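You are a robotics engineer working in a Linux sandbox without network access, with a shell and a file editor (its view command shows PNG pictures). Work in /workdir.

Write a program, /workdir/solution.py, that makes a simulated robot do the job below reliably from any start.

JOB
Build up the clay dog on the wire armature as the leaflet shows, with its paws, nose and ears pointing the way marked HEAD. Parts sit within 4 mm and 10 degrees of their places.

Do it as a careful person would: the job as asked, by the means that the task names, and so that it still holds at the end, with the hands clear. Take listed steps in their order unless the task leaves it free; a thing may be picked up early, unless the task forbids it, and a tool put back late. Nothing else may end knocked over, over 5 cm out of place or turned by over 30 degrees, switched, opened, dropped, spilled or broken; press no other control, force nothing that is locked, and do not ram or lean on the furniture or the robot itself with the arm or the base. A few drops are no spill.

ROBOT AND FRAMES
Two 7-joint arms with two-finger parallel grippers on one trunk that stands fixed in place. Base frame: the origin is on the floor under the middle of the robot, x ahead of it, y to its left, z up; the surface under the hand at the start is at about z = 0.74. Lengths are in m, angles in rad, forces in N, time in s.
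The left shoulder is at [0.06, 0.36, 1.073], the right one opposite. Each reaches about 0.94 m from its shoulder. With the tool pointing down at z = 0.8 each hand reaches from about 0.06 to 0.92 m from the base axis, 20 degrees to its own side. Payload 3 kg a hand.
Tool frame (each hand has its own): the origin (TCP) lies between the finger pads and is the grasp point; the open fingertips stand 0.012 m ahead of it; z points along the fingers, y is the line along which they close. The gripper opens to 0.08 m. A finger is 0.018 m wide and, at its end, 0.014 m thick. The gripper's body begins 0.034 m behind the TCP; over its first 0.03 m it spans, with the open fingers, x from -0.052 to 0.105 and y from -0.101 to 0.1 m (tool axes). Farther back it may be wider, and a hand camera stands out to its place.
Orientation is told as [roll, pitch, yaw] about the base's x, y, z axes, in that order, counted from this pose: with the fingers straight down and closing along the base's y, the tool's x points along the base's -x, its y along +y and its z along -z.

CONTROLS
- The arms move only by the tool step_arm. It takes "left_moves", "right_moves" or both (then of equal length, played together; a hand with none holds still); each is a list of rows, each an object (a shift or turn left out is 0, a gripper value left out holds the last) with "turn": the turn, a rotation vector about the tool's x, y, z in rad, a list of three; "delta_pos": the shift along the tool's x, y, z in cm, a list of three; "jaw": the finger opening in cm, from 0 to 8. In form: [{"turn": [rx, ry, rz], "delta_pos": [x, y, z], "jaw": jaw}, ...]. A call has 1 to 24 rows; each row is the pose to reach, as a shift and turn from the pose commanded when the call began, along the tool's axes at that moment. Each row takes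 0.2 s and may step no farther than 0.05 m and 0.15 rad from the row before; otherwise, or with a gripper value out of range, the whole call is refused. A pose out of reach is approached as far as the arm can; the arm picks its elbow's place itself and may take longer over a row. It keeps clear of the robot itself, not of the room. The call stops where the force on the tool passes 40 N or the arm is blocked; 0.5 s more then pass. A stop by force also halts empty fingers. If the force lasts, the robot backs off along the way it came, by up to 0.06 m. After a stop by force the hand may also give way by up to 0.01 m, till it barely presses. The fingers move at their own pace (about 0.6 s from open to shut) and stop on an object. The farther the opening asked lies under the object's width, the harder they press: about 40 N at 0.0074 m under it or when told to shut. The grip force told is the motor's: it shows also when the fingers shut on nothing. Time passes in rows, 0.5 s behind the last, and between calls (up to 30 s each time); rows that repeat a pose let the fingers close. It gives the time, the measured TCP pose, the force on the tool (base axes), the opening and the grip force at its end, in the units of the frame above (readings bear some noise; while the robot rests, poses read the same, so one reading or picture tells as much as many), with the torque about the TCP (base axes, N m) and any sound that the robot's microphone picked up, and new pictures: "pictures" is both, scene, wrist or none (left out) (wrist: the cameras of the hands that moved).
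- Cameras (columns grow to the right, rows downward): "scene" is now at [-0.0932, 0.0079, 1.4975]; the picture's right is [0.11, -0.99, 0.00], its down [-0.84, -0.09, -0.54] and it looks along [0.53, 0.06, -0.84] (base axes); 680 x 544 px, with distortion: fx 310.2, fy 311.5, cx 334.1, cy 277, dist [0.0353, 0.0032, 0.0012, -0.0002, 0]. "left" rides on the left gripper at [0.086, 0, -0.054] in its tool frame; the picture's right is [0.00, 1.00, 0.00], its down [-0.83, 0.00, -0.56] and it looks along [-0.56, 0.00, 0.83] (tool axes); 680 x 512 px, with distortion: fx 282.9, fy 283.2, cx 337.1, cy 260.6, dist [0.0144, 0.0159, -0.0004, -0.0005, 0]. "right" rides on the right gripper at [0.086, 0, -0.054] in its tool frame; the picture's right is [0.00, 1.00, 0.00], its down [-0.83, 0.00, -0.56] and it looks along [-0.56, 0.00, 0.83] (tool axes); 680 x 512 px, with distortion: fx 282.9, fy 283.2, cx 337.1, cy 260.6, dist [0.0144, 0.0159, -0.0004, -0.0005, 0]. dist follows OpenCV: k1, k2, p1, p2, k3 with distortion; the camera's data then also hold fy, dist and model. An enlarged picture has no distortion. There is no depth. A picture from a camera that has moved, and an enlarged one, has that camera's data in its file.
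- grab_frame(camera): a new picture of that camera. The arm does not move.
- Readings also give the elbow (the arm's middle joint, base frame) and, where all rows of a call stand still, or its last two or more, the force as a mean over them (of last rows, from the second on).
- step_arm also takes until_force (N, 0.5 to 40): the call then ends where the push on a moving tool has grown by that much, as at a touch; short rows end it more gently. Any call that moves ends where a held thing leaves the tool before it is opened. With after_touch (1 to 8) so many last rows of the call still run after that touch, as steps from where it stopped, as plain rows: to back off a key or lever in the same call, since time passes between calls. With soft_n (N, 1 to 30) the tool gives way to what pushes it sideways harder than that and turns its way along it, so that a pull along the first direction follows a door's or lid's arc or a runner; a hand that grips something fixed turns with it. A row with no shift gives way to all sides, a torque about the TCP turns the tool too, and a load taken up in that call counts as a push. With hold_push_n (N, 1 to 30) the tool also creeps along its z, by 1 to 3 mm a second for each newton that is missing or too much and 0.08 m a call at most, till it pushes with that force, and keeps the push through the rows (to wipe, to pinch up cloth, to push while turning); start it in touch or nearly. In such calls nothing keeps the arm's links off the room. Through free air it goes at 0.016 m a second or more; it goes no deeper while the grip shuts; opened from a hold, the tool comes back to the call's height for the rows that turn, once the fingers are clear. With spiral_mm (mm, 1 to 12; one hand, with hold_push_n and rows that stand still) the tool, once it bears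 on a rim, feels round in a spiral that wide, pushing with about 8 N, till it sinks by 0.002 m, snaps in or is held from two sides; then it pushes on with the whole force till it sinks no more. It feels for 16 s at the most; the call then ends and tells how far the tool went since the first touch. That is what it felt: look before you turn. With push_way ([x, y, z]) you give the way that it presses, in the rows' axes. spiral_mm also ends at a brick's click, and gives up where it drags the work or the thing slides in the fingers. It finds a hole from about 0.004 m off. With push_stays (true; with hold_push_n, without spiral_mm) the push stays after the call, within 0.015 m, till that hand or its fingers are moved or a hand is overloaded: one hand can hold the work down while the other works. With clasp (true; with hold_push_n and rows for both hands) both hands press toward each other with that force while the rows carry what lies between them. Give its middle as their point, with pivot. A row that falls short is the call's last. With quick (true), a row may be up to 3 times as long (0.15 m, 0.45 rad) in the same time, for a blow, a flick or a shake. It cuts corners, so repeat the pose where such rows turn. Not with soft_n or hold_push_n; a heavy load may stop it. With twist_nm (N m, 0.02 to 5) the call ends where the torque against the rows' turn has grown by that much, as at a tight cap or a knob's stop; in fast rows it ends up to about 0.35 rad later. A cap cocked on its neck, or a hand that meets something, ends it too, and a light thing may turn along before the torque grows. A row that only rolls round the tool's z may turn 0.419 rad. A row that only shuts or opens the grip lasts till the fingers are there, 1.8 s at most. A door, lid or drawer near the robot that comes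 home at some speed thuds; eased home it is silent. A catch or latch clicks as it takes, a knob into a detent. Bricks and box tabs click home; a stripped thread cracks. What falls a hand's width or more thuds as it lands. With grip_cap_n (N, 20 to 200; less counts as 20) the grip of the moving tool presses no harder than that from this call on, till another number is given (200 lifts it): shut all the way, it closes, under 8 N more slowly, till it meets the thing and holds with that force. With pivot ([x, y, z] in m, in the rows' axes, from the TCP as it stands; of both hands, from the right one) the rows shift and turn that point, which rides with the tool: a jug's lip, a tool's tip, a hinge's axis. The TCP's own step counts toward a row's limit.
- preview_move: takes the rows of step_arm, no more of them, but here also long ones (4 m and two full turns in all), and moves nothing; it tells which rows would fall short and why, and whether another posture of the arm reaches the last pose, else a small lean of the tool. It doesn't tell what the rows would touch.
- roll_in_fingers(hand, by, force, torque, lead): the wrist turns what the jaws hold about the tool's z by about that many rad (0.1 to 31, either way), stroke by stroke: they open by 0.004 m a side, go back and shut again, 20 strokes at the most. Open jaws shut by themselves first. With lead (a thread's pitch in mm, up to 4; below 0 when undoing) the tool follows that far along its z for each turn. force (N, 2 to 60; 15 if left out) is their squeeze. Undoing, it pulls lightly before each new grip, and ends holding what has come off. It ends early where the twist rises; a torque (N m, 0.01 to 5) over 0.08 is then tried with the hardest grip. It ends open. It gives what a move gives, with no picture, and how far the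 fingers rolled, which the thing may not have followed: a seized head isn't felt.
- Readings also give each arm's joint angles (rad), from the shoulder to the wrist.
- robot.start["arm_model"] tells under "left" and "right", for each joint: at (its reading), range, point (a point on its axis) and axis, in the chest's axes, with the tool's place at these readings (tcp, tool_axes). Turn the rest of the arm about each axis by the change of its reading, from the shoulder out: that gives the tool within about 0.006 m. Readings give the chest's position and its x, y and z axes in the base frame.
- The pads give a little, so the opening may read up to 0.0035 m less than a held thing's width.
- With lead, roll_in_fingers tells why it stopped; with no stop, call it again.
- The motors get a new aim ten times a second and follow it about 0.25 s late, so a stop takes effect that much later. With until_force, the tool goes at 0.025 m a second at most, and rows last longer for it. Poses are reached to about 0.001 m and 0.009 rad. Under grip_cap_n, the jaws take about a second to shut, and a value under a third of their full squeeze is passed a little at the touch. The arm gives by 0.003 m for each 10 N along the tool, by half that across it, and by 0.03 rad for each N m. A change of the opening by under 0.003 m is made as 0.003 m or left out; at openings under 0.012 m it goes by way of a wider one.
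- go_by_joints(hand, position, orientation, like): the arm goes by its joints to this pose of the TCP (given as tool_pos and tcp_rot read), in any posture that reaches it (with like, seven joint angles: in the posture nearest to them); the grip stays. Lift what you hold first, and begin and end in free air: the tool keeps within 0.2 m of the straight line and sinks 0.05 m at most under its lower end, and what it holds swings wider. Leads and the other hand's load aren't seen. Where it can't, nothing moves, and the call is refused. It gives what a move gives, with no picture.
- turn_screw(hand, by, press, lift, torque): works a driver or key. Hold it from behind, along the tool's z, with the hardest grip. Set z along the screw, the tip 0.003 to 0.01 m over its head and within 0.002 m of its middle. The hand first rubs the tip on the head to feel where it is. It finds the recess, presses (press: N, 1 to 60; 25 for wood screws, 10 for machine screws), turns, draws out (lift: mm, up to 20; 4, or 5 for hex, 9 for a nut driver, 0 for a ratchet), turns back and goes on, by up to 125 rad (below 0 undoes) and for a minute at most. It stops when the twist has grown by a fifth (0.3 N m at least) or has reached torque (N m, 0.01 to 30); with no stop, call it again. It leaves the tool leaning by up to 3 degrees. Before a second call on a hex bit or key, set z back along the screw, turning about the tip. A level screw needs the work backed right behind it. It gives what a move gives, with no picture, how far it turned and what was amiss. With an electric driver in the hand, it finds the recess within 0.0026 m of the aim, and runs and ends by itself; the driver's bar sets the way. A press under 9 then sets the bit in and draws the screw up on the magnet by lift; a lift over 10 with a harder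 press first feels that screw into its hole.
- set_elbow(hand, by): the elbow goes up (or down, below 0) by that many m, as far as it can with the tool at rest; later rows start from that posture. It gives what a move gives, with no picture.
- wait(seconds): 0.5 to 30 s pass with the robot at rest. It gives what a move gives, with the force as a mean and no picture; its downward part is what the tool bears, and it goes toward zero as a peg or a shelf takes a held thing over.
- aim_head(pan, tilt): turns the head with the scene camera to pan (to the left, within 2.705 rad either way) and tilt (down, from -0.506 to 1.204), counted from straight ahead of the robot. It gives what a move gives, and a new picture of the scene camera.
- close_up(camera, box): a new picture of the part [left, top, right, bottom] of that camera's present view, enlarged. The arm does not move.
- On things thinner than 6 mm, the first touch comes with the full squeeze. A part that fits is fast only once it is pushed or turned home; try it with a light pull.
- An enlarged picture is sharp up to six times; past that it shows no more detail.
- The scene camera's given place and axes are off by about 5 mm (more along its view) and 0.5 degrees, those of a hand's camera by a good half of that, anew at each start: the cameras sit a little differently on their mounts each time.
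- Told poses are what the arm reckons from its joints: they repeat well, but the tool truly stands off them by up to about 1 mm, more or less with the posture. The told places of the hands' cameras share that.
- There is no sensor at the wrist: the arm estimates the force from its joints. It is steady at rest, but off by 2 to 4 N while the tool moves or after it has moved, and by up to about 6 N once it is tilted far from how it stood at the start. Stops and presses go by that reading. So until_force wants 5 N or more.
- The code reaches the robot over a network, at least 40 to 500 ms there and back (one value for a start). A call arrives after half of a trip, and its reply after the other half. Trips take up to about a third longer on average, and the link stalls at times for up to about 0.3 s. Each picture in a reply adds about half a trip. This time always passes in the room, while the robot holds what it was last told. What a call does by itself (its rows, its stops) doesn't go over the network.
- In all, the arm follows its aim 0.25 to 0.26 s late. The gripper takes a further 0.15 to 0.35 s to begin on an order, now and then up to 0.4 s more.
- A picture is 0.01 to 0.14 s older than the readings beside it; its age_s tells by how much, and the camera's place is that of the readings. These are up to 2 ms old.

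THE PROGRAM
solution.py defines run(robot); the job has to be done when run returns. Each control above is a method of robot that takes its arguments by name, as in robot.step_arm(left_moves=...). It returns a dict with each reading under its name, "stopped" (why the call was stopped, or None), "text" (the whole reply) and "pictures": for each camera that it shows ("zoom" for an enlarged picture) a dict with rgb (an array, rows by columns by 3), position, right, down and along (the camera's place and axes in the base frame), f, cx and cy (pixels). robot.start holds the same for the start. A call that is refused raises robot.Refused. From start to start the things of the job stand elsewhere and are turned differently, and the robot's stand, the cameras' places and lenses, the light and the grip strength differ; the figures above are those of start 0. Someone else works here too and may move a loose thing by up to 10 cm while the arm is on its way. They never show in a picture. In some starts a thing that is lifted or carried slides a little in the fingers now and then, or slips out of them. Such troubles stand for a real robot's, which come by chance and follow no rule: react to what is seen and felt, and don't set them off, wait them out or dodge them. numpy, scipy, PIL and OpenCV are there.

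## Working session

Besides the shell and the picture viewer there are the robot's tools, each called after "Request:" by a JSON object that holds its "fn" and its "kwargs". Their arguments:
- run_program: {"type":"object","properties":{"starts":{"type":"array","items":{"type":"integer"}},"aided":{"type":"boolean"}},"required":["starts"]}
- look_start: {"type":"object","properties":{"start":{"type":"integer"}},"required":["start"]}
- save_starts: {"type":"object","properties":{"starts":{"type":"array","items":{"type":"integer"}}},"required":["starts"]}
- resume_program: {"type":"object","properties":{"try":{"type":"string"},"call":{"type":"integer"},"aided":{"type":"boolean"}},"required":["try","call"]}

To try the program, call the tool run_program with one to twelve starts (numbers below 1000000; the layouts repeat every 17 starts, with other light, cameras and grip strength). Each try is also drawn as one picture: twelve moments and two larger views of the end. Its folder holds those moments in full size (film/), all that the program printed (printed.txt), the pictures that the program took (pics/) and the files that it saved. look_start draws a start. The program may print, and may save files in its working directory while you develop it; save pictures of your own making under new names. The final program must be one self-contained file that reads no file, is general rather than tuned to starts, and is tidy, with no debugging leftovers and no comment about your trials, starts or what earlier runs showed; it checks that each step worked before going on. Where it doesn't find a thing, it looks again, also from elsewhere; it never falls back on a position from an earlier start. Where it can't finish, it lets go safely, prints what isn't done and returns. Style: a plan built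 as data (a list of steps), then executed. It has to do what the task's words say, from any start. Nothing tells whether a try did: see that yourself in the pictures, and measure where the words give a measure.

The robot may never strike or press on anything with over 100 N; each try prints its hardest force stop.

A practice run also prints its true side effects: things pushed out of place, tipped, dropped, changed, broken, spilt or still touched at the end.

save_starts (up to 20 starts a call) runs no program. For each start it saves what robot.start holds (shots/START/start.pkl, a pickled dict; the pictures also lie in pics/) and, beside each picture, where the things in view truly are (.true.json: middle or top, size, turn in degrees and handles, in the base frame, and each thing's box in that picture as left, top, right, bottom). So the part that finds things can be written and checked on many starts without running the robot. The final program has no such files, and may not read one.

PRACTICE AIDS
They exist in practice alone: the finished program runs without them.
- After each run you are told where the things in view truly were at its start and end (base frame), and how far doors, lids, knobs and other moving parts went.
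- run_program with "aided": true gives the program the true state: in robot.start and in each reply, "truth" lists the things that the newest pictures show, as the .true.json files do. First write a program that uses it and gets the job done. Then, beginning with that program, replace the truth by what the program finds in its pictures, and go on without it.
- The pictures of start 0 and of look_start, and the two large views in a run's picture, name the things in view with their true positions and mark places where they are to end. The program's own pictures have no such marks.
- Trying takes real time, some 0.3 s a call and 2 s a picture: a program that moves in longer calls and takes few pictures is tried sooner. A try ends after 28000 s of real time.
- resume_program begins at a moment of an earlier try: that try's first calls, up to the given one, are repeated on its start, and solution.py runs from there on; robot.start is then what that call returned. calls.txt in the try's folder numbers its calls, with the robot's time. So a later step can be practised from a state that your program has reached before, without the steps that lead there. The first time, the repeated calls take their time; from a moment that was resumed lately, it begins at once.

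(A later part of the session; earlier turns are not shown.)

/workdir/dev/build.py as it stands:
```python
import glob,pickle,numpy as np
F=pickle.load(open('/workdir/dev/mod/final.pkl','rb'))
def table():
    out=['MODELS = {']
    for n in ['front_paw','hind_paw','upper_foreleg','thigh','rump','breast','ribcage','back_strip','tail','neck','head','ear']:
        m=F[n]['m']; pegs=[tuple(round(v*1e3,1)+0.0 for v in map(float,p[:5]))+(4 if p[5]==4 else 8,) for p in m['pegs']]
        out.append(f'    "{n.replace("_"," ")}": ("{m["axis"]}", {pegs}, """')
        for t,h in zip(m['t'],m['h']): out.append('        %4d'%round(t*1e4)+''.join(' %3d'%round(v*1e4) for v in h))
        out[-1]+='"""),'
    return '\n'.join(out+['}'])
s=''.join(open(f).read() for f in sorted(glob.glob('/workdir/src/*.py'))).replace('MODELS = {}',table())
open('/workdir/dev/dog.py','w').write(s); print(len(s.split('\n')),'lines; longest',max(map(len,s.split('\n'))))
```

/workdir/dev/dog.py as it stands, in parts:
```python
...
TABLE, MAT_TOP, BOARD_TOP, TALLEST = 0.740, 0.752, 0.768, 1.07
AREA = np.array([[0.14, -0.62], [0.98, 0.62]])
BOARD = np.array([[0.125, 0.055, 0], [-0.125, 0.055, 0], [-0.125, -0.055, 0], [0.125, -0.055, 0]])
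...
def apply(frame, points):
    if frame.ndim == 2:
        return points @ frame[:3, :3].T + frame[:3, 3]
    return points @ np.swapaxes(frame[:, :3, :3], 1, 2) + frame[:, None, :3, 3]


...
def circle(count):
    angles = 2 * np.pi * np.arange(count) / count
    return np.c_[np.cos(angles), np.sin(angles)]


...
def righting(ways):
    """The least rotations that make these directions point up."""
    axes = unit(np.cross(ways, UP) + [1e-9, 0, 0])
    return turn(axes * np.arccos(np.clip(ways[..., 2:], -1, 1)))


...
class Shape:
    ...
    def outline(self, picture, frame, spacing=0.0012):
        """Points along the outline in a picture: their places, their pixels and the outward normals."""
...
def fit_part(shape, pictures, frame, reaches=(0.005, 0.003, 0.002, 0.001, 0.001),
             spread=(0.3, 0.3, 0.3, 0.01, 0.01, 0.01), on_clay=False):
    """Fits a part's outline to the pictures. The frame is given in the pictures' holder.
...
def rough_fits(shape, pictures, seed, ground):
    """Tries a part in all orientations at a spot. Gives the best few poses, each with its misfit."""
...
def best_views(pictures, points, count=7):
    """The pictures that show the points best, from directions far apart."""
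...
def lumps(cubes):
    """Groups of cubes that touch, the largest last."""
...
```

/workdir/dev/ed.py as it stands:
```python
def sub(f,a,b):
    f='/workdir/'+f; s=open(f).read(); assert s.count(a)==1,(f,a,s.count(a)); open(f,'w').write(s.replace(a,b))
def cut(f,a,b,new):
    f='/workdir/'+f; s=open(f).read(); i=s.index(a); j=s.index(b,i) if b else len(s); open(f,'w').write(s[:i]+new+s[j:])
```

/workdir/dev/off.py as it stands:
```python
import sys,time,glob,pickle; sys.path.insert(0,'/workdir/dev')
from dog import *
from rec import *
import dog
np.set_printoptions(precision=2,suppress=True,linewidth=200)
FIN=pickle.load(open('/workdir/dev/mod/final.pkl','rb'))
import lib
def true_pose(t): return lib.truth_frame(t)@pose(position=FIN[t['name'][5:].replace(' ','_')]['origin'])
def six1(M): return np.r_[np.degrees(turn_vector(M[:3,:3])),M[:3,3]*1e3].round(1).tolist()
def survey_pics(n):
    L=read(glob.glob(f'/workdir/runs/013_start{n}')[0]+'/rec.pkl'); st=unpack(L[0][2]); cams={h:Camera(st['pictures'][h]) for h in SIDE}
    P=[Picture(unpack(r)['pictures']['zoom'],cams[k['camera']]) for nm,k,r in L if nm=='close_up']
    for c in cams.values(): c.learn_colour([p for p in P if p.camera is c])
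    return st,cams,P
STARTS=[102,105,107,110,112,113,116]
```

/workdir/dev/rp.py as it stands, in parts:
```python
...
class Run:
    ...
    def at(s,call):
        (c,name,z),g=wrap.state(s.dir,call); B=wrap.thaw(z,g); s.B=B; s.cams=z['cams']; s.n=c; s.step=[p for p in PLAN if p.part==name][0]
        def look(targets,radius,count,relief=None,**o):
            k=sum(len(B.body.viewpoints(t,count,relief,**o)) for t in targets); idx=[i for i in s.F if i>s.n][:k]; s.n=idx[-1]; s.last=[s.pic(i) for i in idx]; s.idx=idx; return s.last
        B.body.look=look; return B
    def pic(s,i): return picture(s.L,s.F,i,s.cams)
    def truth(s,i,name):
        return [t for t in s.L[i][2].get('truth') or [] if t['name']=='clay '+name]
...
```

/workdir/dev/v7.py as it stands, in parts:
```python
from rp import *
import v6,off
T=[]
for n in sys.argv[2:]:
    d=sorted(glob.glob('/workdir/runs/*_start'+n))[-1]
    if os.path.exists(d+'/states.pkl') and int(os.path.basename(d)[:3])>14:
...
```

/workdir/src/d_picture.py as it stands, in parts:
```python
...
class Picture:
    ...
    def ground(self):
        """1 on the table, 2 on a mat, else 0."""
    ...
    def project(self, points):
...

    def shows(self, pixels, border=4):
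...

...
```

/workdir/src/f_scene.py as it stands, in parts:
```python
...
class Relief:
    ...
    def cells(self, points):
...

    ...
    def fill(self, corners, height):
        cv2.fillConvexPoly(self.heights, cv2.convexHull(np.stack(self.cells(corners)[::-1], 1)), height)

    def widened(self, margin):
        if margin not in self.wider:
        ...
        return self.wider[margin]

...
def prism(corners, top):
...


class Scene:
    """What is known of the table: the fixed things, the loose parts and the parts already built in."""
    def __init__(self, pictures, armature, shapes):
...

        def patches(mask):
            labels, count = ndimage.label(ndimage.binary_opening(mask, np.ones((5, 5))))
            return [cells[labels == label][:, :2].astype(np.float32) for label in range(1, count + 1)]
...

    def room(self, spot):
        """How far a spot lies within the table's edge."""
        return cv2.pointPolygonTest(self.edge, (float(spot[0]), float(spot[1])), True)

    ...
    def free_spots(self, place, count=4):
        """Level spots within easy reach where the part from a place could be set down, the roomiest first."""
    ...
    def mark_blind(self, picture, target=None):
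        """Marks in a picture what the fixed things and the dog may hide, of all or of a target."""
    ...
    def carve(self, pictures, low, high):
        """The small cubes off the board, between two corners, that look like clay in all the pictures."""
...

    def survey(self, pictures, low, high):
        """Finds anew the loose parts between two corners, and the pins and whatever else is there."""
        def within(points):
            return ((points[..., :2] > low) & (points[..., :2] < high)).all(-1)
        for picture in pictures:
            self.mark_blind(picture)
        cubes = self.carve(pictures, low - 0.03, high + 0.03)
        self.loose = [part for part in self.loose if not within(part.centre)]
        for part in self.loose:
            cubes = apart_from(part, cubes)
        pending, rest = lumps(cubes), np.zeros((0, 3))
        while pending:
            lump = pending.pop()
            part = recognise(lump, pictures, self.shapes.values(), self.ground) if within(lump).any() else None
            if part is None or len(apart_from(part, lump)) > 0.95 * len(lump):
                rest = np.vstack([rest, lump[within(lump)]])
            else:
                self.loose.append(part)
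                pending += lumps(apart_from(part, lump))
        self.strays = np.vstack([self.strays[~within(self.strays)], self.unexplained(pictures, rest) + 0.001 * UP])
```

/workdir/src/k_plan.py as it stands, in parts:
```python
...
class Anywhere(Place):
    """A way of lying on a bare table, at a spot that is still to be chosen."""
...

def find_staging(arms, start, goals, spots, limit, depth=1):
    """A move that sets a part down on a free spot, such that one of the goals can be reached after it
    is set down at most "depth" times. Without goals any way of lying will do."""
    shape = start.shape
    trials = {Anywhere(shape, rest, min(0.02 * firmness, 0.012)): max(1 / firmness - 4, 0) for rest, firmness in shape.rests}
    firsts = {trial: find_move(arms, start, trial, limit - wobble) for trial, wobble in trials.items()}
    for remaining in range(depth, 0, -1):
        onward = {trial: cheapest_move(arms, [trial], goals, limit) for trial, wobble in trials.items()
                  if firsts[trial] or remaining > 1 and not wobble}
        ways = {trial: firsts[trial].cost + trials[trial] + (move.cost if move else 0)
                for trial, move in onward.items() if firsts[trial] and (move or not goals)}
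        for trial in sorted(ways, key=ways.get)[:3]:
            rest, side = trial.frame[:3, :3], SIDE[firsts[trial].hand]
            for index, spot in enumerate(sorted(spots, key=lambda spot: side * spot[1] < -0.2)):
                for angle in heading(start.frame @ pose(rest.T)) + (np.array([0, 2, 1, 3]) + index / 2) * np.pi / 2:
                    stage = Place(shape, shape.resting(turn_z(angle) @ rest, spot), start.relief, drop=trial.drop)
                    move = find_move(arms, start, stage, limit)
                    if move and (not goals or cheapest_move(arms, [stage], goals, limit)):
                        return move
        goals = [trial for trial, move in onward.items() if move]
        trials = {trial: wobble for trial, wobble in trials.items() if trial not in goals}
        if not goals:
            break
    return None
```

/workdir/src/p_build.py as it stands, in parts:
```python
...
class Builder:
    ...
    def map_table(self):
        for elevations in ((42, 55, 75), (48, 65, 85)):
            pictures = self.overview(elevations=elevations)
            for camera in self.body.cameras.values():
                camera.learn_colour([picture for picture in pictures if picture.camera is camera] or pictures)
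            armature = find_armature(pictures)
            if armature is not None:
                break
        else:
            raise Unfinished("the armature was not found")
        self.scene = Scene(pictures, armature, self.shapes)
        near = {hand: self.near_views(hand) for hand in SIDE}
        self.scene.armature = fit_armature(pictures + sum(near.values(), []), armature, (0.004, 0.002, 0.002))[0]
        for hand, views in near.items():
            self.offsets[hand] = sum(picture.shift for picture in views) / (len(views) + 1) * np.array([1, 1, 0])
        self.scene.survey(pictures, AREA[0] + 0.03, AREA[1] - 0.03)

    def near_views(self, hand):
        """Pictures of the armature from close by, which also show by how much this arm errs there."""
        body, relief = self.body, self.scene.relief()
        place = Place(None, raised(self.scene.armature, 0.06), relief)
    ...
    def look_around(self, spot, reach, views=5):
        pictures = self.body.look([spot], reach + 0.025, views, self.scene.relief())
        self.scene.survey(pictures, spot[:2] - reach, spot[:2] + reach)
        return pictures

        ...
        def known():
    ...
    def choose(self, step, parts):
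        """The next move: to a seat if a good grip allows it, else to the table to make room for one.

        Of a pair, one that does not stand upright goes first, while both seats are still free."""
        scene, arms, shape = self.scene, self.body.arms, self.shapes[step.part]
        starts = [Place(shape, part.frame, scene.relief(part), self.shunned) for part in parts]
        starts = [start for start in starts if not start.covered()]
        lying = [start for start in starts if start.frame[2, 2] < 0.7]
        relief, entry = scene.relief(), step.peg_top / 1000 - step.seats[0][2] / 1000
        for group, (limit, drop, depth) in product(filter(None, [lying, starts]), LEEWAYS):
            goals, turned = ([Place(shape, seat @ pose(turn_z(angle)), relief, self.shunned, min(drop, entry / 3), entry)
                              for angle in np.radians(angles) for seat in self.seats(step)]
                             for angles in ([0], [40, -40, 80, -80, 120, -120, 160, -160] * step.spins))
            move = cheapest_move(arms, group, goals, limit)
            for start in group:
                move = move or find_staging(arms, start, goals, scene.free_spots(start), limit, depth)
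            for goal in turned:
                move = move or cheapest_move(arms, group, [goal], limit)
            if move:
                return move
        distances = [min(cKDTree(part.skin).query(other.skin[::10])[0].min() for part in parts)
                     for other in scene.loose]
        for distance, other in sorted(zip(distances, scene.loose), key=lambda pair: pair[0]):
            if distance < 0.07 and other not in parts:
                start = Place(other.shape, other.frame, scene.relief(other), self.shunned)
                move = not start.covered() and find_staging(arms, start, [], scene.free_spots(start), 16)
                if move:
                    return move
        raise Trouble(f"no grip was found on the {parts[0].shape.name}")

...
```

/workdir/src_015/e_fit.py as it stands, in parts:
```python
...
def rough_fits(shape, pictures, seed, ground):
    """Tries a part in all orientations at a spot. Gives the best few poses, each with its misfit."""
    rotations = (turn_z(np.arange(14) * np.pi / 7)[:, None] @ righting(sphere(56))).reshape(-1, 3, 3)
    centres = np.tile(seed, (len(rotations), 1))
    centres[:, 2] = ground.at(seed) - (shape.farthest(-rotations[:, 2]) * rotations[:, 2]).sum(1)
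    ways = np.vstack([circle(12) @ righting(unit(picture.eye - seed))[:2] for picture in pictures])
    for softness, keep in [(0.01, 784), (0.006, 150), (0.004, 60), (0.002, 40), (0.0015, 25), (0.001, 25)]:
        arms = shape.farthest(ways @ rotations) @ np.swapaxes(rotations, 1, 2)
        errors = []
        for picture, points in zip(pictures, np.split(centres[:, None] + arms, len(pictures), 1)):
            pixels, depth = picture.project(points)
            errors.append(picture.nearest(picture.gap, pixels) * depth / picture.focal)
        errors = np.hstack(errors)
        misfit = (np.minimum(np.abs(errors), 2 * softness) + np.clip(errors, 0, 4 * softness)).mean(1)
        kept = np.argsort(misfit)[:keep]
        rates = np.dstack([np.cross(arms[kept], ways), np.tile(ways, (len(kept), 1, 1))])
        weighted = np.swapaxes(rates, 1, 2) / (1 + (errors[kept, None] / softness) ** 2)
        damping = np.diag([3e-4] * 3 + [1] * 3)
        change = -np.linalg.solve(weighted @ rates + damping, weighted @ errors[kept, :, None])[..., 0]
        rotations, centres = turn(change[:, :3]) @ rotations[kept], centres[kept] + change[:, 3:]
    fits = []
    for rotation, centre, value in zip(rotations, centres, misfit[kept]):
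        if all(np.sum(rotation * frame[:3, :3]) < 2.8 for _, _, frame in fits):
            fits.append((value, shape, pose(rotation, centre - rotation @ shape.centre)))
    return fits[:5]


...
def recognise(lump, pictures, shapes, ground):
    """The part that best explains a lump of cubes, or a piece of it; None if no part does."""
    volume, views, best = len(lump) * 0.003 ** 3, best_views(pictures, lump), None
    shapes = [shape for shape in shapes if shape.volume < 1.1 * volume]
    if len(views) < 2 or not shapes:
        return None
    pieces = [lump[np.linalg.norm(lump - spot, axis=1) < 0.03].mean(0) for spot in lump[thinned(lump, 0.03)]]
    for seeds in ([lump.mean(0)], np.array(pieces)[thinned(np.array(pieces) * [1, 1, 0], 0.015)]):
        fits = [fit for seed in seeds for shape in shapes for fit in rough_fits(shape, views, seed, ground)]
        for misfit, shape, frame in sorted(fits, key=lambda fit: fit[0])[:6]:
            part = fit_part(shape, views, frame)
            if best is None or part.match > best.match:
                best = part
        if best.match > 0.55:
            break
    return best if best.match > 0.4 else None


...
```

View /workdir/v/a.png

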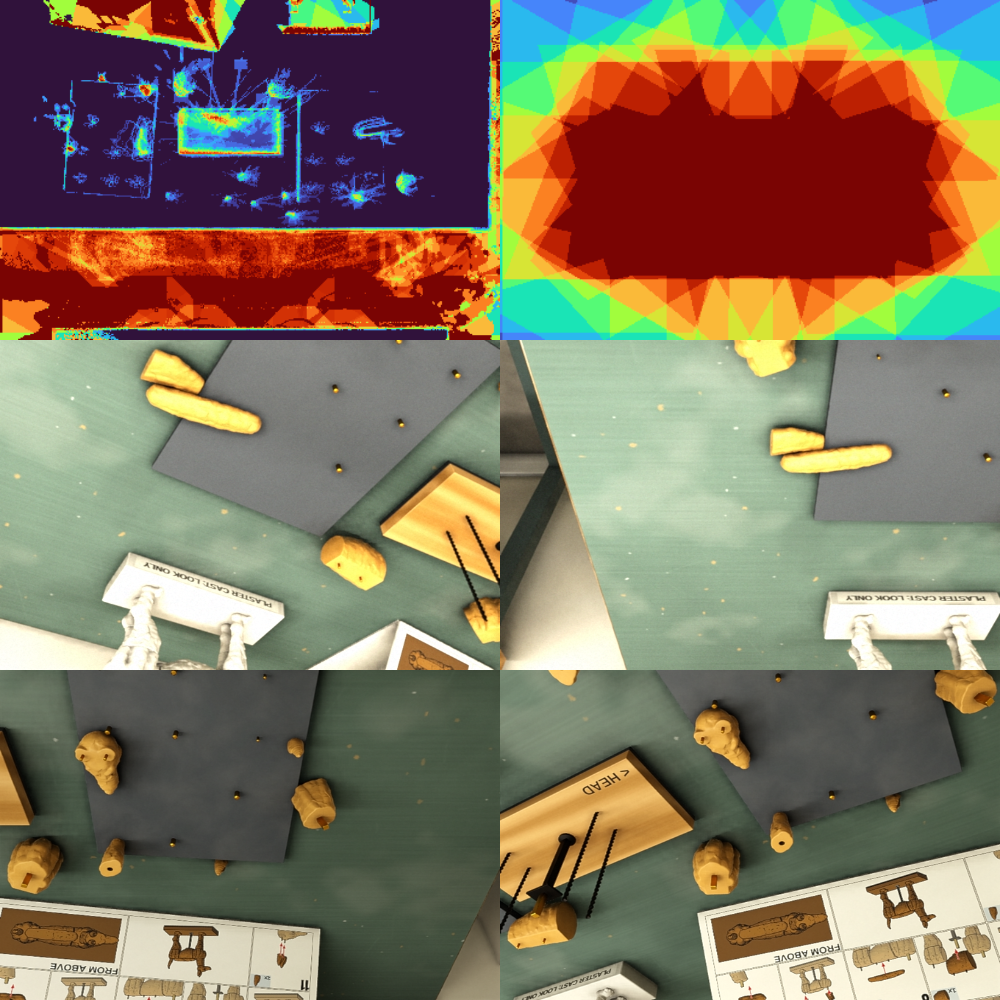

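```bash
cd /workdir/dev; export OMP_NUM_THREADS=1 OPENBLAS_NUM_THREADS=1; sed -i 's/^import v6,off/import v6,off,os/' v7.py; cat > v7.sh <<'E'
cd /workdir/dev; export OMP_NUM_THREADS=1 OPENBLAS_NUM_THREADS=1
(timeout 560 python3 v7.py a 102 105 107 110 112 113 116 > /tmp/a.txt 2>&1 &  timeout 560 python3 v7.py b 119 122 124 127 130 131 > /tmp/b.txt 2>&1; wait); cat /tmp/a.txt /tmp/b.txt | cut -c1-330; python3 -c "
import cv2,numpy as np
cv2.imwrite('/workdir/v/c.png',cv2.resize(np.vstack([cv2.imread('/workdir/v/a.png'),cv2.imread('/workdir/v/b.png')]),None,fx=.8,fy=.8,interpolation=cv2.INTER_AREA))"
E
bash v7.sh
```

```text
102 17   worst ok [2.2 2.3] ['ear as ear 1.2mm 19deg m0.79 tilt0'] extra [('ear', array([0.4, 0.4, 0.7]), np.float64(0.85))] strays 49
105 17   worst ok [1.4 3.3] [] extra [('ear', array([0.4, 0.2, 0.7]), np.float64(0.82))] strays 76
107 17   worst ok [1.4 2.4] [] extra [('ear', array([0.5, 0.2, 0.8]), np.float64(0.87))] strays 68
110 17   worst ok [2.2 3.4] [] extra [('ear', array([0.3, 0.2, 0.8]), np.float64(0.9))] strays 65
112 17   worst ok [1.8 3.6] [] extra [('ear', array([0.5, 0.4, 0.8]), np.float64(0.93))] strays 56
113 17   worst ok [2.4 2.7] ['thigh as thigh 0.0mm 1deg m0.57 tilt86'] extra [('ear', array([0.8, 0.4, 0.8]), np.float64(0.62))] strays 9
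116 17   worst ok [2.  4.3] [] extra [('ear', array([0.4, 0.4, 0.8]), np.float64(0.91))] strays 53
119 17   worst ok [2.2 3. ] ['breast as breast 2.9mm 1deg m0.71 tilt0'] extra [('ear', array([0.4, 0.4, 0.7]), np.float64(0.9))] strays 67
122 17   worst ok [2.1 3.2] [] extra [('ear', array([0.4, 0.2, 0.7]), np.float64(0.85))] strays 64
124 17   worst ok [2.4 4.1] [] extra [('ear', array([0.5, 0.2, 0.8]), np.float64(0.9))] strays 57
127 17   worst ok [2.4 3. ] ['ribcage as ribcage 2.6mm 1deg m0.74 tilt0'] extra [('ear', array([0.3, 0.2, 0.8]), np.float64(0.83))] strays 67
130 17   worst ok [2.3 4.7] ['thigh as thigh 0.0mm 0deg m0.59 tilt86'] extra [('ear', array([0.8, 0.4, 0.8]), np.float64(0.72))] strays 24500
131 16   worst ok [2.1 3. ] ['MISSING neck [0.4 0.4 0.7]'] extra [('ear', array([0.6, 0.4, 0.8]), np.float64(0.8))] strays 1923
```

View /workdir/v/c.png

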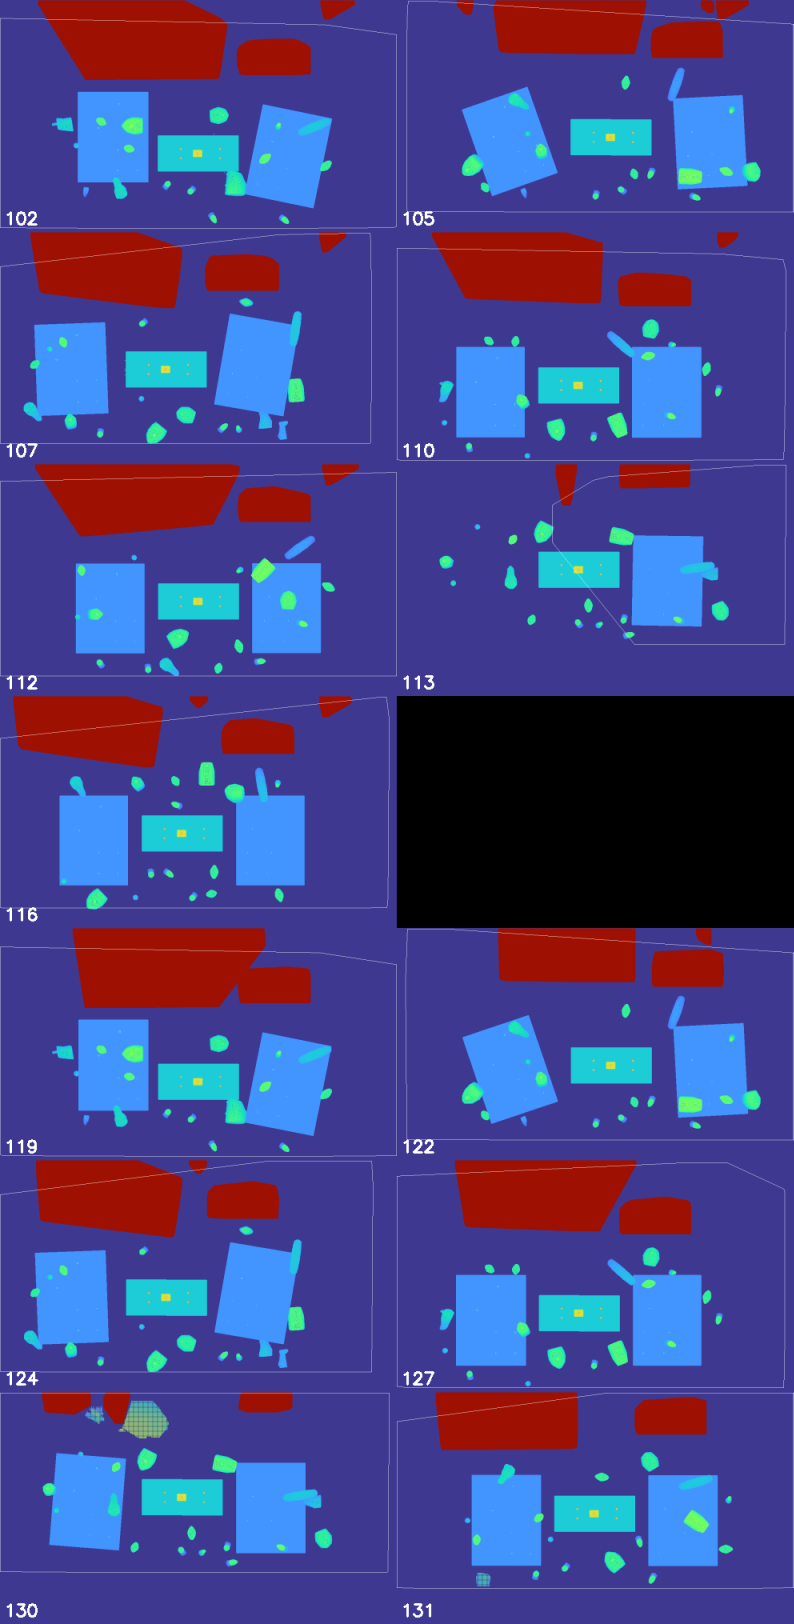

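```bash
cd /workdir/dev; export OMP_NUM_THREADS=1 OPENBLAS_NUM_THREADS=1; grep -h armature ../runs/015_start131/log.txt; cat > t14.py <<'E'
from rp import *
import off
def cls(p): return np.dstack([(p.clay>2)*255,(p.ground==1)*120,(p.ground==2)*200]).astype(np.uint8)
def pick(P,tg,k):
    sc=np.array([(p.focal/p.project(tg)[1] if p.shows(p.project(tg)[0],100) else 0) for p in P]); return [P[i] for i in np.argsort(-sc)[:k]]
st,cams,P=off.survey_pics(113); print({h:(c.table_colour,round(c.redness,2)) for h,c in cams.items()})
Q=pick(P,np.array([.6,.3,.75]),2)+pick(P,np.array([.9,.3,.75]),1)
R=Run('130'); B=R.at(200); P=[R.pic(i) for i in list(R.F)[:36]]; Q+=pick(P,np.array([.87,.22,.75]),1)
cv2.imwrite('/workdir/v/a.png',np.vstack([np.hstack([cv2.resize(p.rgb,(450,280)),cv2.resize(cls(p),(450,280))]) for p in Q])[...,::-1])
E
python3 t14.py
```

```text
174 259s c16 armature [0.0, 0.0, 0.0, 0.6, -599.3, 768.0] {'left': array([-0.1, -0.1, -0. ]), 'right': array([0.1, 0.2, 0. ])} 16
{'left': (array([66., 82., 65.]), 1.02), 'right': (array([77., 88., 70.]), 1.1)}
```

View /workdir/v/a.png

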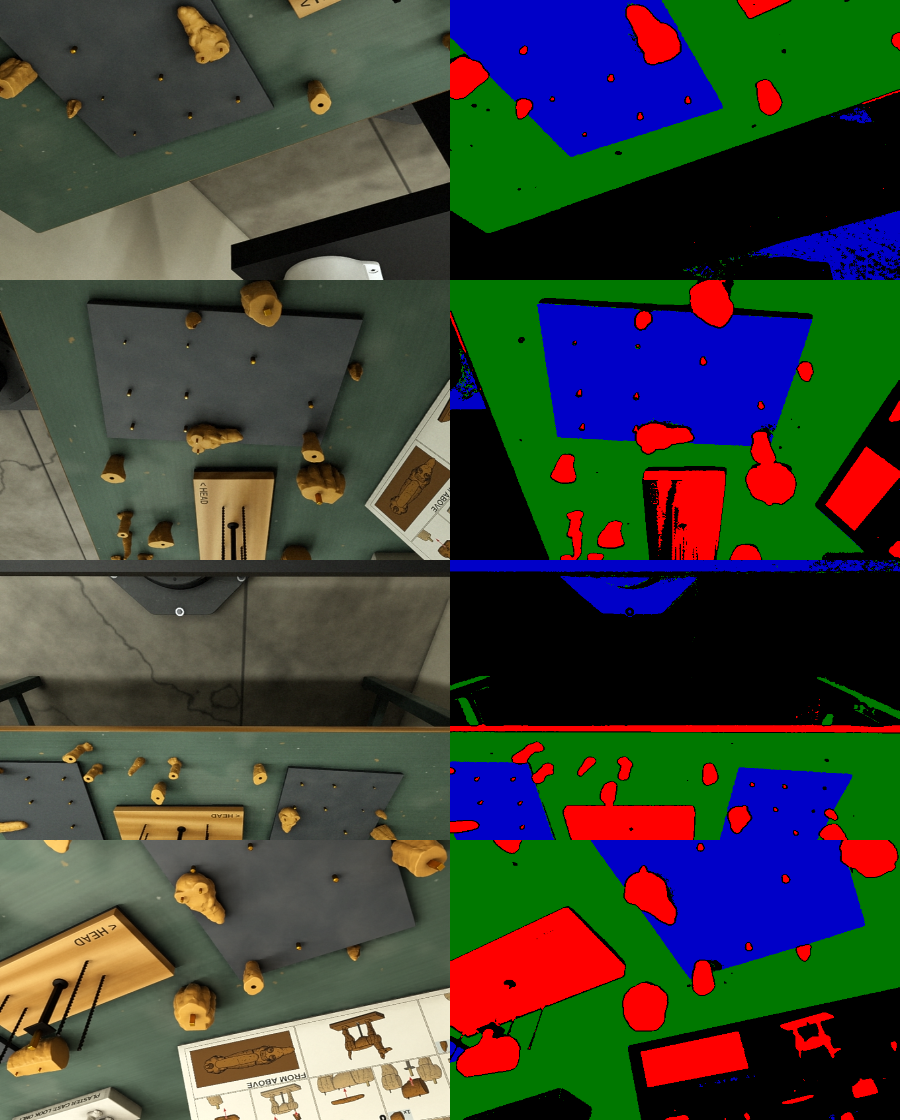

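```bash
cd /workdir/dev; export OMP_NUM_THREADS=1 OPENBLAS_NUM_THREADS=1; python3 - <<'E'
from ed import *
F='src/f_scene.py'
cut(F,'        def patches(mask):','''
    def room(''','''        def patches(mask, core=True):
            labels, count = ndimage.label(ndimage.binary_opening(mask, np.ones((5, 5))))
            return [cells[(labels == label) & core][:, :2].astype(np.float32) for label in range(1, count + 1)]
        self.edge = cv2.convexHull(max(patches(table + mat + clay > 0.7), key=len))
        for patch in patches(mat > 0.5):
            middle, size, angle = cv2.minAreaRect(patch)
            if min(size) > 0.06 and self.room(middle) > 0:
                corners = cv2.boxPoints((middle, (size[0] + 0.005, size[1] + 0.005), angle))
                self.ground.fill(corners, MAT_TOP)
                self.screens += [prism(side, MAT_TOP) for side in zip(corners, np.roll(corners, 1, 0))]
        self.ground.fill(apply(armature, BOARD), BOARD_TOP)
        covered = (table + mat < 0.2) & (self.ground.widened(0.01).at(cells) < BOARD_TOP - 0.001)
        for patch in patches(covered, ndimage.binary_opening(covered & (clay < 0.5), np.ones((2, 2)))):
            patch = patch[[max(self.room(spot), self.room(spot - [0.2, 0])) > 0.012 for spot in patch]]
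            if len(patch) > 150:
                self.ground.fill(patch, TALLEST)
                self.screens.append(prism(cv2.convexHull(patch)[:, 0], TALLEST))
''')
sub(F,'''np.stack(self.cells(corners)[::-1], 1)), height)
''','''np.stack(self.cells(corners)[::-1], 1)), height)
        self.wider.clear()
''')
E
python3 build.py; cat > t15.py <<'E'
from rp import *
R=Run('131'); B=R.at(200); P=[R.pic(i) for i in list(R.F)[:36]]; S=Scene(P,B.scene.armature,B.shapes)
t=R.truth(0,'neck')[0]; print(t); c=np.array(t['centre'])
for p in P: S.mark_blind(p)
L=lumps(S.carve(P,c[:2]-.06,c[:2]+.06))[-1]; V=best_views(P,L); print(len(L),len(L)*27e-9,B.shapes['neck'].volume,len(V),L.min(0)*1e3,L.max(0)*1e3)
fits=sorted([f for sh in B.shapes.values() if sh.volume<1.1*len(L)*27e-9 for f in rough_fits(sh,V,L.mean(0),S.ground)],key=lambda f:f[0])[:8]
parts=[fit_part(sh,V,F) for m,sh,F in fits]; print([(f[1].name,round(f[0]*1e3,2),round(p.match,2)) for f,p in zip(fits,parts)])
ims=[]
for p in V:
    u=p.project(c)[0].astype(int); im=p.rgb.copy(); im[p.blind]=im[p.blind]*.6+[0,0,100]
    for q in parts[0].shape.outline(p,parts[0].frame,.002)[1]: cv2.circle(im,tuple(q.round().astype(int)),1,(0,255,255),-1)
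    ims.append(cv2.resize(np.pad(im,((80,80),(80,80),(0,0)))[u[1]:u[1]+160,u[0]:u[0]+160],(250,250)))
ims+=[ims[0]*0]*(8-len(ims)); cv2.imwrite('/workdir/v/a.png',np.vstack([np.hstack(ims[:4]),np.hstack(ims[4:])])[...,::-1])
E
python3 t15.py
```

```text
1797 lines; longest 161
{'name': 'clay neck', 'centre': [0.381, 0.35, 0.755], 'size': [0.046, 0.034, 0.06], 'yaw': 75.0, 'tilt': 94, 'foot_top_z': [0.733, 0.778]}
2273 6.1371e-05 4.21390576084334e-05 7 [351. 326. 743.] [414. 368. 785.]
[('tail', np.float64(1.59), np.float64(0.2)), ('upper foreleg', np.float64(1.6), np.float64(0.17)), ('front paw', np.float64(1.6), np.float64(0.12)), ('upper foreleg', np.float64(1.61), np.float64(0.14)), ('tail', np.float64(1.61), np.float64(0.16)), ('thigh', np.float64(1.62), np.float64(0.17)), ('thigh', np.float64(1.62), np.float64(0.18)), ('front paw', np.float64(1.62), np.float64(0.1))]
```

View /workdir/v/a.png

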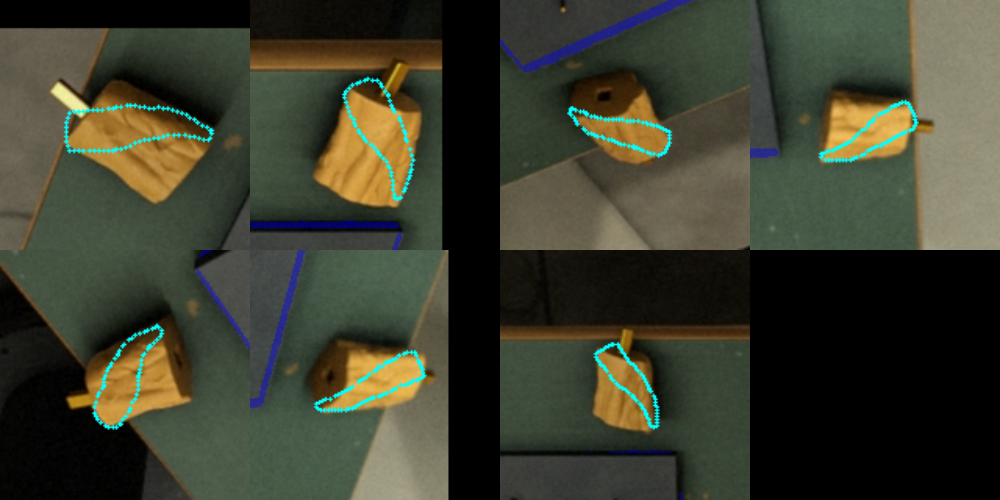

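```bash
cd /workdir/dev; export OMP_NUM_THREADS=1 OPENBLAS_NUM_THREADS=1; cat >> t15.py <<'E'
sh=B.shapes['neck']
for m,_,F in rough_fits(sh,V,L.mean(0),S.ground):
    p=fit_part(sh,V,F); print(round(m*1e3,2),round(p.match,2),(F[2,:3]).round(2).tolist(),six(F,p.frame))
E
python3 t15.py | tail -5
```

```text
1.7 0.72 [0.22, 0.97, -0.13] [-3.0, 0.4, -4.2, 0.3, -0.0, -1.1]
1.81 0.34 [-0.69, 0.73, 0.04] [1.1, -0.8, 6.4, -0.1, 0.3, -0.0]
2.29 0.17 [-1.0, -0.01, 0.01] [-1.2, -1.5, 2.4, -1.0, 0.5, 0.0]
2.35 0.65 [-0.32, 0.94, -0.08] [-1.4, 4.0, 22.9, -0.7, -0.7, -1.1]
2.49 0.42 [0.61, 0.74, -0.28] [-7.1, 2.2, -15.0, -1.1, -1.1, -1.4]
```

```bash
cd /workdir/dev; export OMP_NUM_THREADS=1 OPENBLAS_NUM_THREADS=1; python3 - <<'E'
from ed import *
sub('src/e_fit.py','(0.0015, 25), (0.001, 25)]','(0.0015, 25), (0.0025, 25)]')
E
python3 build.py; python3 t15.py | tail -6; bash v7.sh
```

```text
1797 lines; longest 161
[('neck', np.float64(2.02), np.float64(0.72)), ('hind paw', np.float64(2.09), np.float64(0.15)), ('thigh', np.float64(2.16), np.float64(0.18)), ('hind paw', np.float64(2.16), np.float64(0.11)), ('hind paw', np.float64(2.17), np.float64(0.13)), ('upper foreleg', np.float64(2.18), np.float64(0.28)), ('thigh', np.float64(2.2), np.float64(0.19)), ('tail', np.float64(2.21), np.float64(0.17))]
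2.02 0.72 [0.21, 0.97, -0.13] [-2.9, 0.5, -3.9, 0.2, 0.0, -1.0]
2.22 0.33 [-0.73, 0.68, 0.06] [1.2, 0.4, 8.3, -0.5, 0.2, -0.1]
2.91 0.43 [0.6, 0.75, -0.28] [-7.2, 2.6, -15.2, -1.4, -1.0, -1.2]
3.16 0.66 [-0.34, 0.94, -0.07] [-0.6, 3.3, 23.8, -0.3, -0.6, -1.1]
3.46 0.18 [-1.0, -0.0, 0.02] [-1.3, -1.5, 2.6, -0.9, 0.5, 0.0]
102 17   worst ok [2.2 2.4] ['ear as ear 1.1mm 16deg m0.77 tilt0'] extra [('ear', array([0.4, 0.4, 0.7]), np.float64(0.85))] strays 49
105 17   worst ok [1.4 3.1] [] extra [('ear', array([0.4, 0.2, 0.7]), np.float64(0.82))] strays 76
107 17   worst ok [1.3 2.4] [] extra [('ear', array([0.5, 0.2, 0.8]), np.float64(0.87))] strays 68
110 17   worst ok [2.2 2.9] [] extra [('ear', array([0.3, 0.2, 0.8]), np.float64(0.9))] strays 65
112 17   worst ok [1.8 3.5] [] extra [('ear', array([0.5, 0.4, 0.8]), np.float64(0.93))] strays 56
113 17   worst ok [2.4 2.7] ['thigh as thigh 0.0mm 1deg m0.56 tilt86', 'ear as ear 1.2mm 7deg m0.92 tilt0'] extra [('ear', array([0.8, 0.4, 0.8]), np.float64(0.9))] strays 38
116 17   worst ok [2.  4.3] [] extra [('ear', array([0.4, 0.4, 0.8]), np.float64(0.9))] strays 53
119 17   worst ok [2.2 3. ] ['breast as breast 2.9mm 1deg m0.71 tilt0'] extra [('ear', array([0.4, 0.4, 0.7]), np.float64(0.9))] strays 67
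122 17   worst ok [2.1 3.3] [] extra [('ear', array([0.4, 0.2, 0.7]), np.float64(0.85))] strays 64
124 17   worst ok [2.4 3.7] [] extra [('ear', array([0.5, 0.2, 0.8]), np.float64(0.89))] strays 57
127 17   worst ok [2.4 2.9] ['ribcage as ribcage 2.6mm 1deg m0.74 tilt0'] extra [('ear', array([0.3, 0.2, 0.8]), np.float64(0.82))] strays 67
130 17   worst ok [2.3 4.5] ['thigh as thigh 0.0mm 0deg m0.59 tilt86'] extra [('ear', array([0.8, 0.4, 0.8]), np.float64(0.79))] strays 3168
131 17   worst ok [2.1 3. ] [] extra [('ear', array([0.6, 0.4, 0.8]), np.float64(0.8))] strays 36
```

View /workdir/v/c.png

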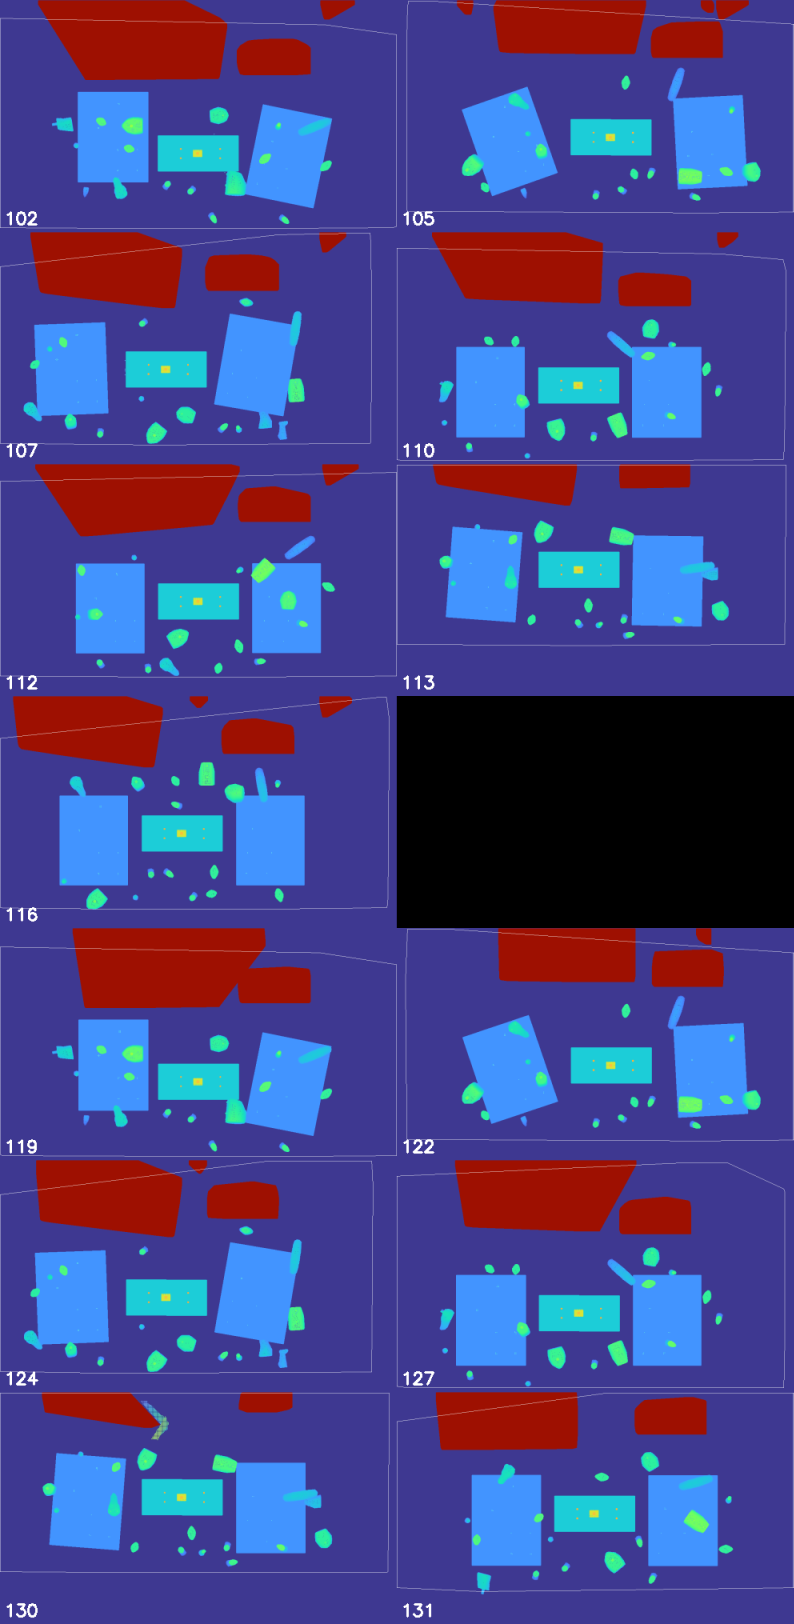

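```bash
cd /workdir/dev; export OMP_NUM_THREADS=1 OPENBLAS_NUM_THREADS=1; python3 - <<'E'
from ed import *
K='src/k_plan.py'; P='src/p_build.py'; F='src/f_scene.py'
sub('src/e_fit.py','''        for misfit, shape, frame in sorted(fits, key=lambda fit: fit[0])[:6]:
            part = fit_part(shape, views, frame)
            if best is None or part.match > best.match:
                best = part
''','''        fits.sort(key=lambda fit: fit[0])
        for rank, (misfit, shape, frame) in enumerate(fits):
            if rank < 5 or misfit < 1.4 * fits[0][0] and all(shape is not fit[1] for fit in fits[:rank]):
                part = fit_part(shape, views, frame)
                if best is None or part.match > best.match:
                    best = part
''')
sub(F,'def survey(self, pictures, low, high):','def survey(self, pictures, low, high, target=None):')
sub(F,'''            self.mark_blind(picture)
        cubes''','''            self.mark_blind(picture, target)
        cubes''')
sub(P,'spot[:2] - reach, spot[:2] + reach)','spot[:2] - reach, spot[:2] + reach, spot if reach < 0.1 else None)')
sub(P,'''                self.scene.survey(pictures, AREA[0] + 0.03, AREA[1] - 0.03)
        raise''','''                self.scene.survey(pictures, AREA[0] + 0.03, AREA[1] - 0.03)
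                for lump in lumps(self.scene.strays)[-3:]:
                    if len(lump) > 30 and len(known()) < expected:
                        self.look_around(lump.mean(0), 0.06, 6)
        raise''')
sub(K,'def find_staging(arms, start, goals, spots, limit, depth=1):','def find_staging(arms, start, goals, spots, limit, depth=1, rests=None):')
sub(K,'''    trials = {Anywhere(shape, rest, min(0.02 * firmness, 0.012)): max(1 / firmness - 4, 0) for rest, firmness in shape.rests}
''','''    trials = {Anywhere(shape, rest, min(0.02 * firmness, 0.012)): max(1 / firmness - 4, 0)
              for rest, firmness in rests or shape.rests}
''')
open('/workdir/'+K,'a').write('''

def find_tipping(arms, start, spots, limit):
    """A move that lays a part on a side next to the one on which it lies, to settle as it will."""
    sides = righting(circle(12) @ start.frame[:2, :3])
    return find_staging(arms, start, [], spots, limit, rests=[(side, 0.25) for side in sides])
''')
sub(P,'''        relief, entry = scene.relief(), step''','''        for start in starts:
            move = start.frame[2, 2] < -0.7 and find_tipping(arms, start, scene.free_spots(start), 9)
            if move:
                return move
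        relief, entry = scene.relief(), step''')
sub(P,'''        distances = [min(cKD''','''        for start in lying:
            move = find_tipping(arms, start, scene.free_spots(start), 14)
            if move:
                return move
        distances = [min(cKD''')
E
python3 build.py; (timeout 570 python3 p1.py 107 102 > /tmp/a.txt 2>&1 & timeout 570 python3 p1.py 113 105 131 > /tmp/b.txt 2>&1; wait); cat /tmp/a.txt /tmp/b.txt | cut -c1-200
```

```text
1817 lines; longest 161
107
 front paw     STAGE  7.8s 8.3 l w17 | (0.69 0.17) up  0 tilt-15 roll-15 az -20 c0.0 drop0 | (0.58 -0.18) up  0 tilt-15 roll-15 az -20 c0.0 drop0
 front paw     seat   1.7s 4.4 r w16 | (0.58 -0.18) up  0 tilt+30 roll +0 az -13 c0.0 drop0 | (0.54 0.16) up  0 tilt+30 roll +0 az 127 c0.5 drop2
 hind paw      STAGE  8.2s 2.2 l w25 | (0.39 -0.26) up 91 tilt +1 roll +2 az-173 c0.0 drop0 | (0.56 -0.18) up 90 tilt +0 roll +1 az   7 c0.0 drop0
 hind paw      seat   1.8s 6.5 r w25 | (0.37 -0.08) up  0 tilt+45 roll +0 az  26 c0.7 drop0 | (0.56 0.03) up  0 tilt+45 roll +0 az -15 c0.6 drop2
 thigh         seat   2.3s 8.0 l w40 | (0.42 -0.20) up 82 tilt+52 roll -3 az-174 c0.0 drop0 | (0.54 0.03) up  0 tilt-30 roll +0 az   7 c0.0 drop0
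 thigh         STAGE  7.0s 8.2 r w34 | (0.76 -0.15) up180 tilt-30 roll +0 az -11 c0.0 drop0 | (0.58 -0.18) up180 tilt-30 roll +0 az 169 c0.0 drop0
 thigh         STAGE  2.1s 7.8 r w16 | (0.58 -0.18) up180 tilt+45 roll -0 az  79 c0.0 drop0 | (0.58 -0.21) up 90 tilt-45 roll+11 az  90 c0.8 drop3
 thigh         STAGE  9.2s 4.5 l w24 | (0.58 -0.21) up 90 tilt-30 roll-11 az -90 c0.0 drop0 | (0.59 -0.18) up  0 tilt+60 roll +0 az-169 c0.0 drop0
 thigh         seat   0.9s 4.1 r w41 | (0.59 -0.18) up  0 tilt+15 roll +0 az 101 c0.0 drop0 | (0.56 0.03) up  0 tilt+15 roll +0 az  -0 c0.0 drop0
 cpu 71.356575512
102
 hind paw      STAGE 11.2s 2.3 r w15 | (0.29 -0.27) up  0 tilt+30 roll +0 az  42 c0.0 drop0 | (0.36 0.41) up  0 tilt+30 roll +0 az-138 c0.0 drop0
 hind paw      seat   1.3s 4.7 l w25 | (0.36 0.41) up  0 tilt+45 roll +0 az -41 c0.0 drop0 | (0.49 -0.07) up  0 tilt+45 roll +0 az-180 c0.0 drop0
 ribcage       STAGE 10.0s 7.4 l w61 | (0.39 -0.14) up 66 tilt+47 roll +6 az 176 c0.0 drop0 | (0.35 0.40) up 85 tilt-28 roll -5 az 177 c0.0 drop0
 ribcage       seat   0.4s 8.8 l w49 | (0.35 0.40) up 85 tilt+55 roll -0 az  72 c0.0 drop0 | (0.50 0.00) up  0 tilt-30 roll-15 az -90 c2.2 drop9
 ear           STAGE 14.3s 6.0 l w15 | (0.39 0.35) up100 tilt+19 roll +2 az  -2 c0.0 drop0 | (0.41 -0.29) up 98 tilt+22 roll-15 az 178 c2.0 drop8
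 ear           seat   1.6s 7.9 r w15 | (0.41 -0.29) up 98 tilt+53 roll -0 az  -0 c0.0 drop0 | (0.49 0.07) up  0 tilt-45 roll +0 az  10 c0.3 drop1
 ear           seat   1.6s 7.8 l w10 | (0.53 0.38) up  3 tilt +3 roll +2 az -61 c0.0 drop0 | (0.51 0.07) up  0 tilt +0 roll +0 az  30 c0.0 drop0
 cpu 151.680676276
113
 front paw     seat   2.7s 7.8 l w16 | (0.48 0.05) up  0 tilt+30 roll -0 az-172 c0.0 drop0 | (0.66 0.10) up  0 tilt+30 roll +0 az  60 c3.4 drop14
 thigh         STAGE  9.1s 12.8 r w31 | (0.64 -0.33) up 87 tilt+33 roll -4 az  91 c0.0 drop0 | (0.50 0.21) up 85 tilt+36 roll-10 az  91 c0.0 drop0
 thigh         STAGE  7.5s 4.4 l w53 | (0.50 0.21) up 85 tilt -4 roll +3 az 165 c0.0 drop0 | (0.54 -0.16) up 80 tilt+31 roll -0 az-150 c0.0 drop0
 thigh         seat   0.5s 8.5 r w38 | (0.54 -0.16) up 80 tilt+50 roll -3 az -35 c0.0 drop0 | (0.66 -0.02) up  0 tilt-30 roll-15 az 165 c0.0 drop0
 thigh         seat   1.9s 6.4 l w24 | (0.54 0.02) up  0 tilt +0 roll -0 az  17 c0.0 drop0 | (0.63 -0.02) up  0 tilt +0 roll +0 az -75 c3.4 drop11
 ear           seat   1.6s 7.1 l w16 | (0.78 0.37) up  1 tilt +0 roll +0 az  -2 c0.7 drop0 | (0.66 0.12) up  0 tilt +0 roll +0 az  22 c0.0 drop0
 cpu 59.438176593
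105
 hind paw      STAGE 10.3s 1.9 l w16 | (0.44 -0.17) up  0 tilt+15 roll -0 az 155 c0.0 drop0 | (0.40 0.09) up  0 tilt+15 roll +0 az -25 c0.0 drop0
 hind paw      seat   1.4s 4.0 r w25 | (0.40 0.09) up  0 tilt+45 roll +0 az  65 c0.0 drop0 | (0.56 -0.12) up  0 tilt+45 roll +0 az  -0 c0.0 drop0
 thigh         seat   1.1s 7.6 r w24 | (0.73 -0.10) up  0 tilt+15 roll +0 az 164 c0.0 drop0 | (0.56 -0.12) up  0 tilt+15 roll +0 az  82 c3.4 drop14
 ear           seat   7.7s 11.4 r w15 | (0.39 0.23) up101 tilt+41 roll +1 az-155 c0.0 drop0 | (0.56 0.02) up  0 tilt-60 roll +0 az 145 c0.6 drop2
 cpu 123.989482749
131
 front paw     STAGE 15.5s 1.2 r w16 | (0.41 0.18) up  0 tilt -0 roll +0 az 175 c0.0 drop0 | (0.44 0.07) up  0 tilt +0 roll +0 az  -5 c0.0 drop0
 front paw     seat   2.2s 6.9 l w15 | (0.44 0.07) up  0 tilt+30 roll +0 az -58 c0.0 drop0 | (0.61 0.06) up  0 tilt+30 roll +0 az  45 c4.0 drop16
 neck          seat   0.5s 7.0 r w35 | (0.41 0.35) up 94 tilt+36 roll -5 az-179 c0.0 drop0 | (0.60 0.06) up  0 tilt-60 roll-15 az -15 c0.0 drop0
 ear           seat   1.5s 7.4 l w10 | (0.58 0.40) up  1 tilt -0 roll +1 az  14 c0.0 drop0 | (0.61 0.07) up  0 tilt +0 roll +0 az  30 c0.0 drop0
 cpu 184.579551554
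```

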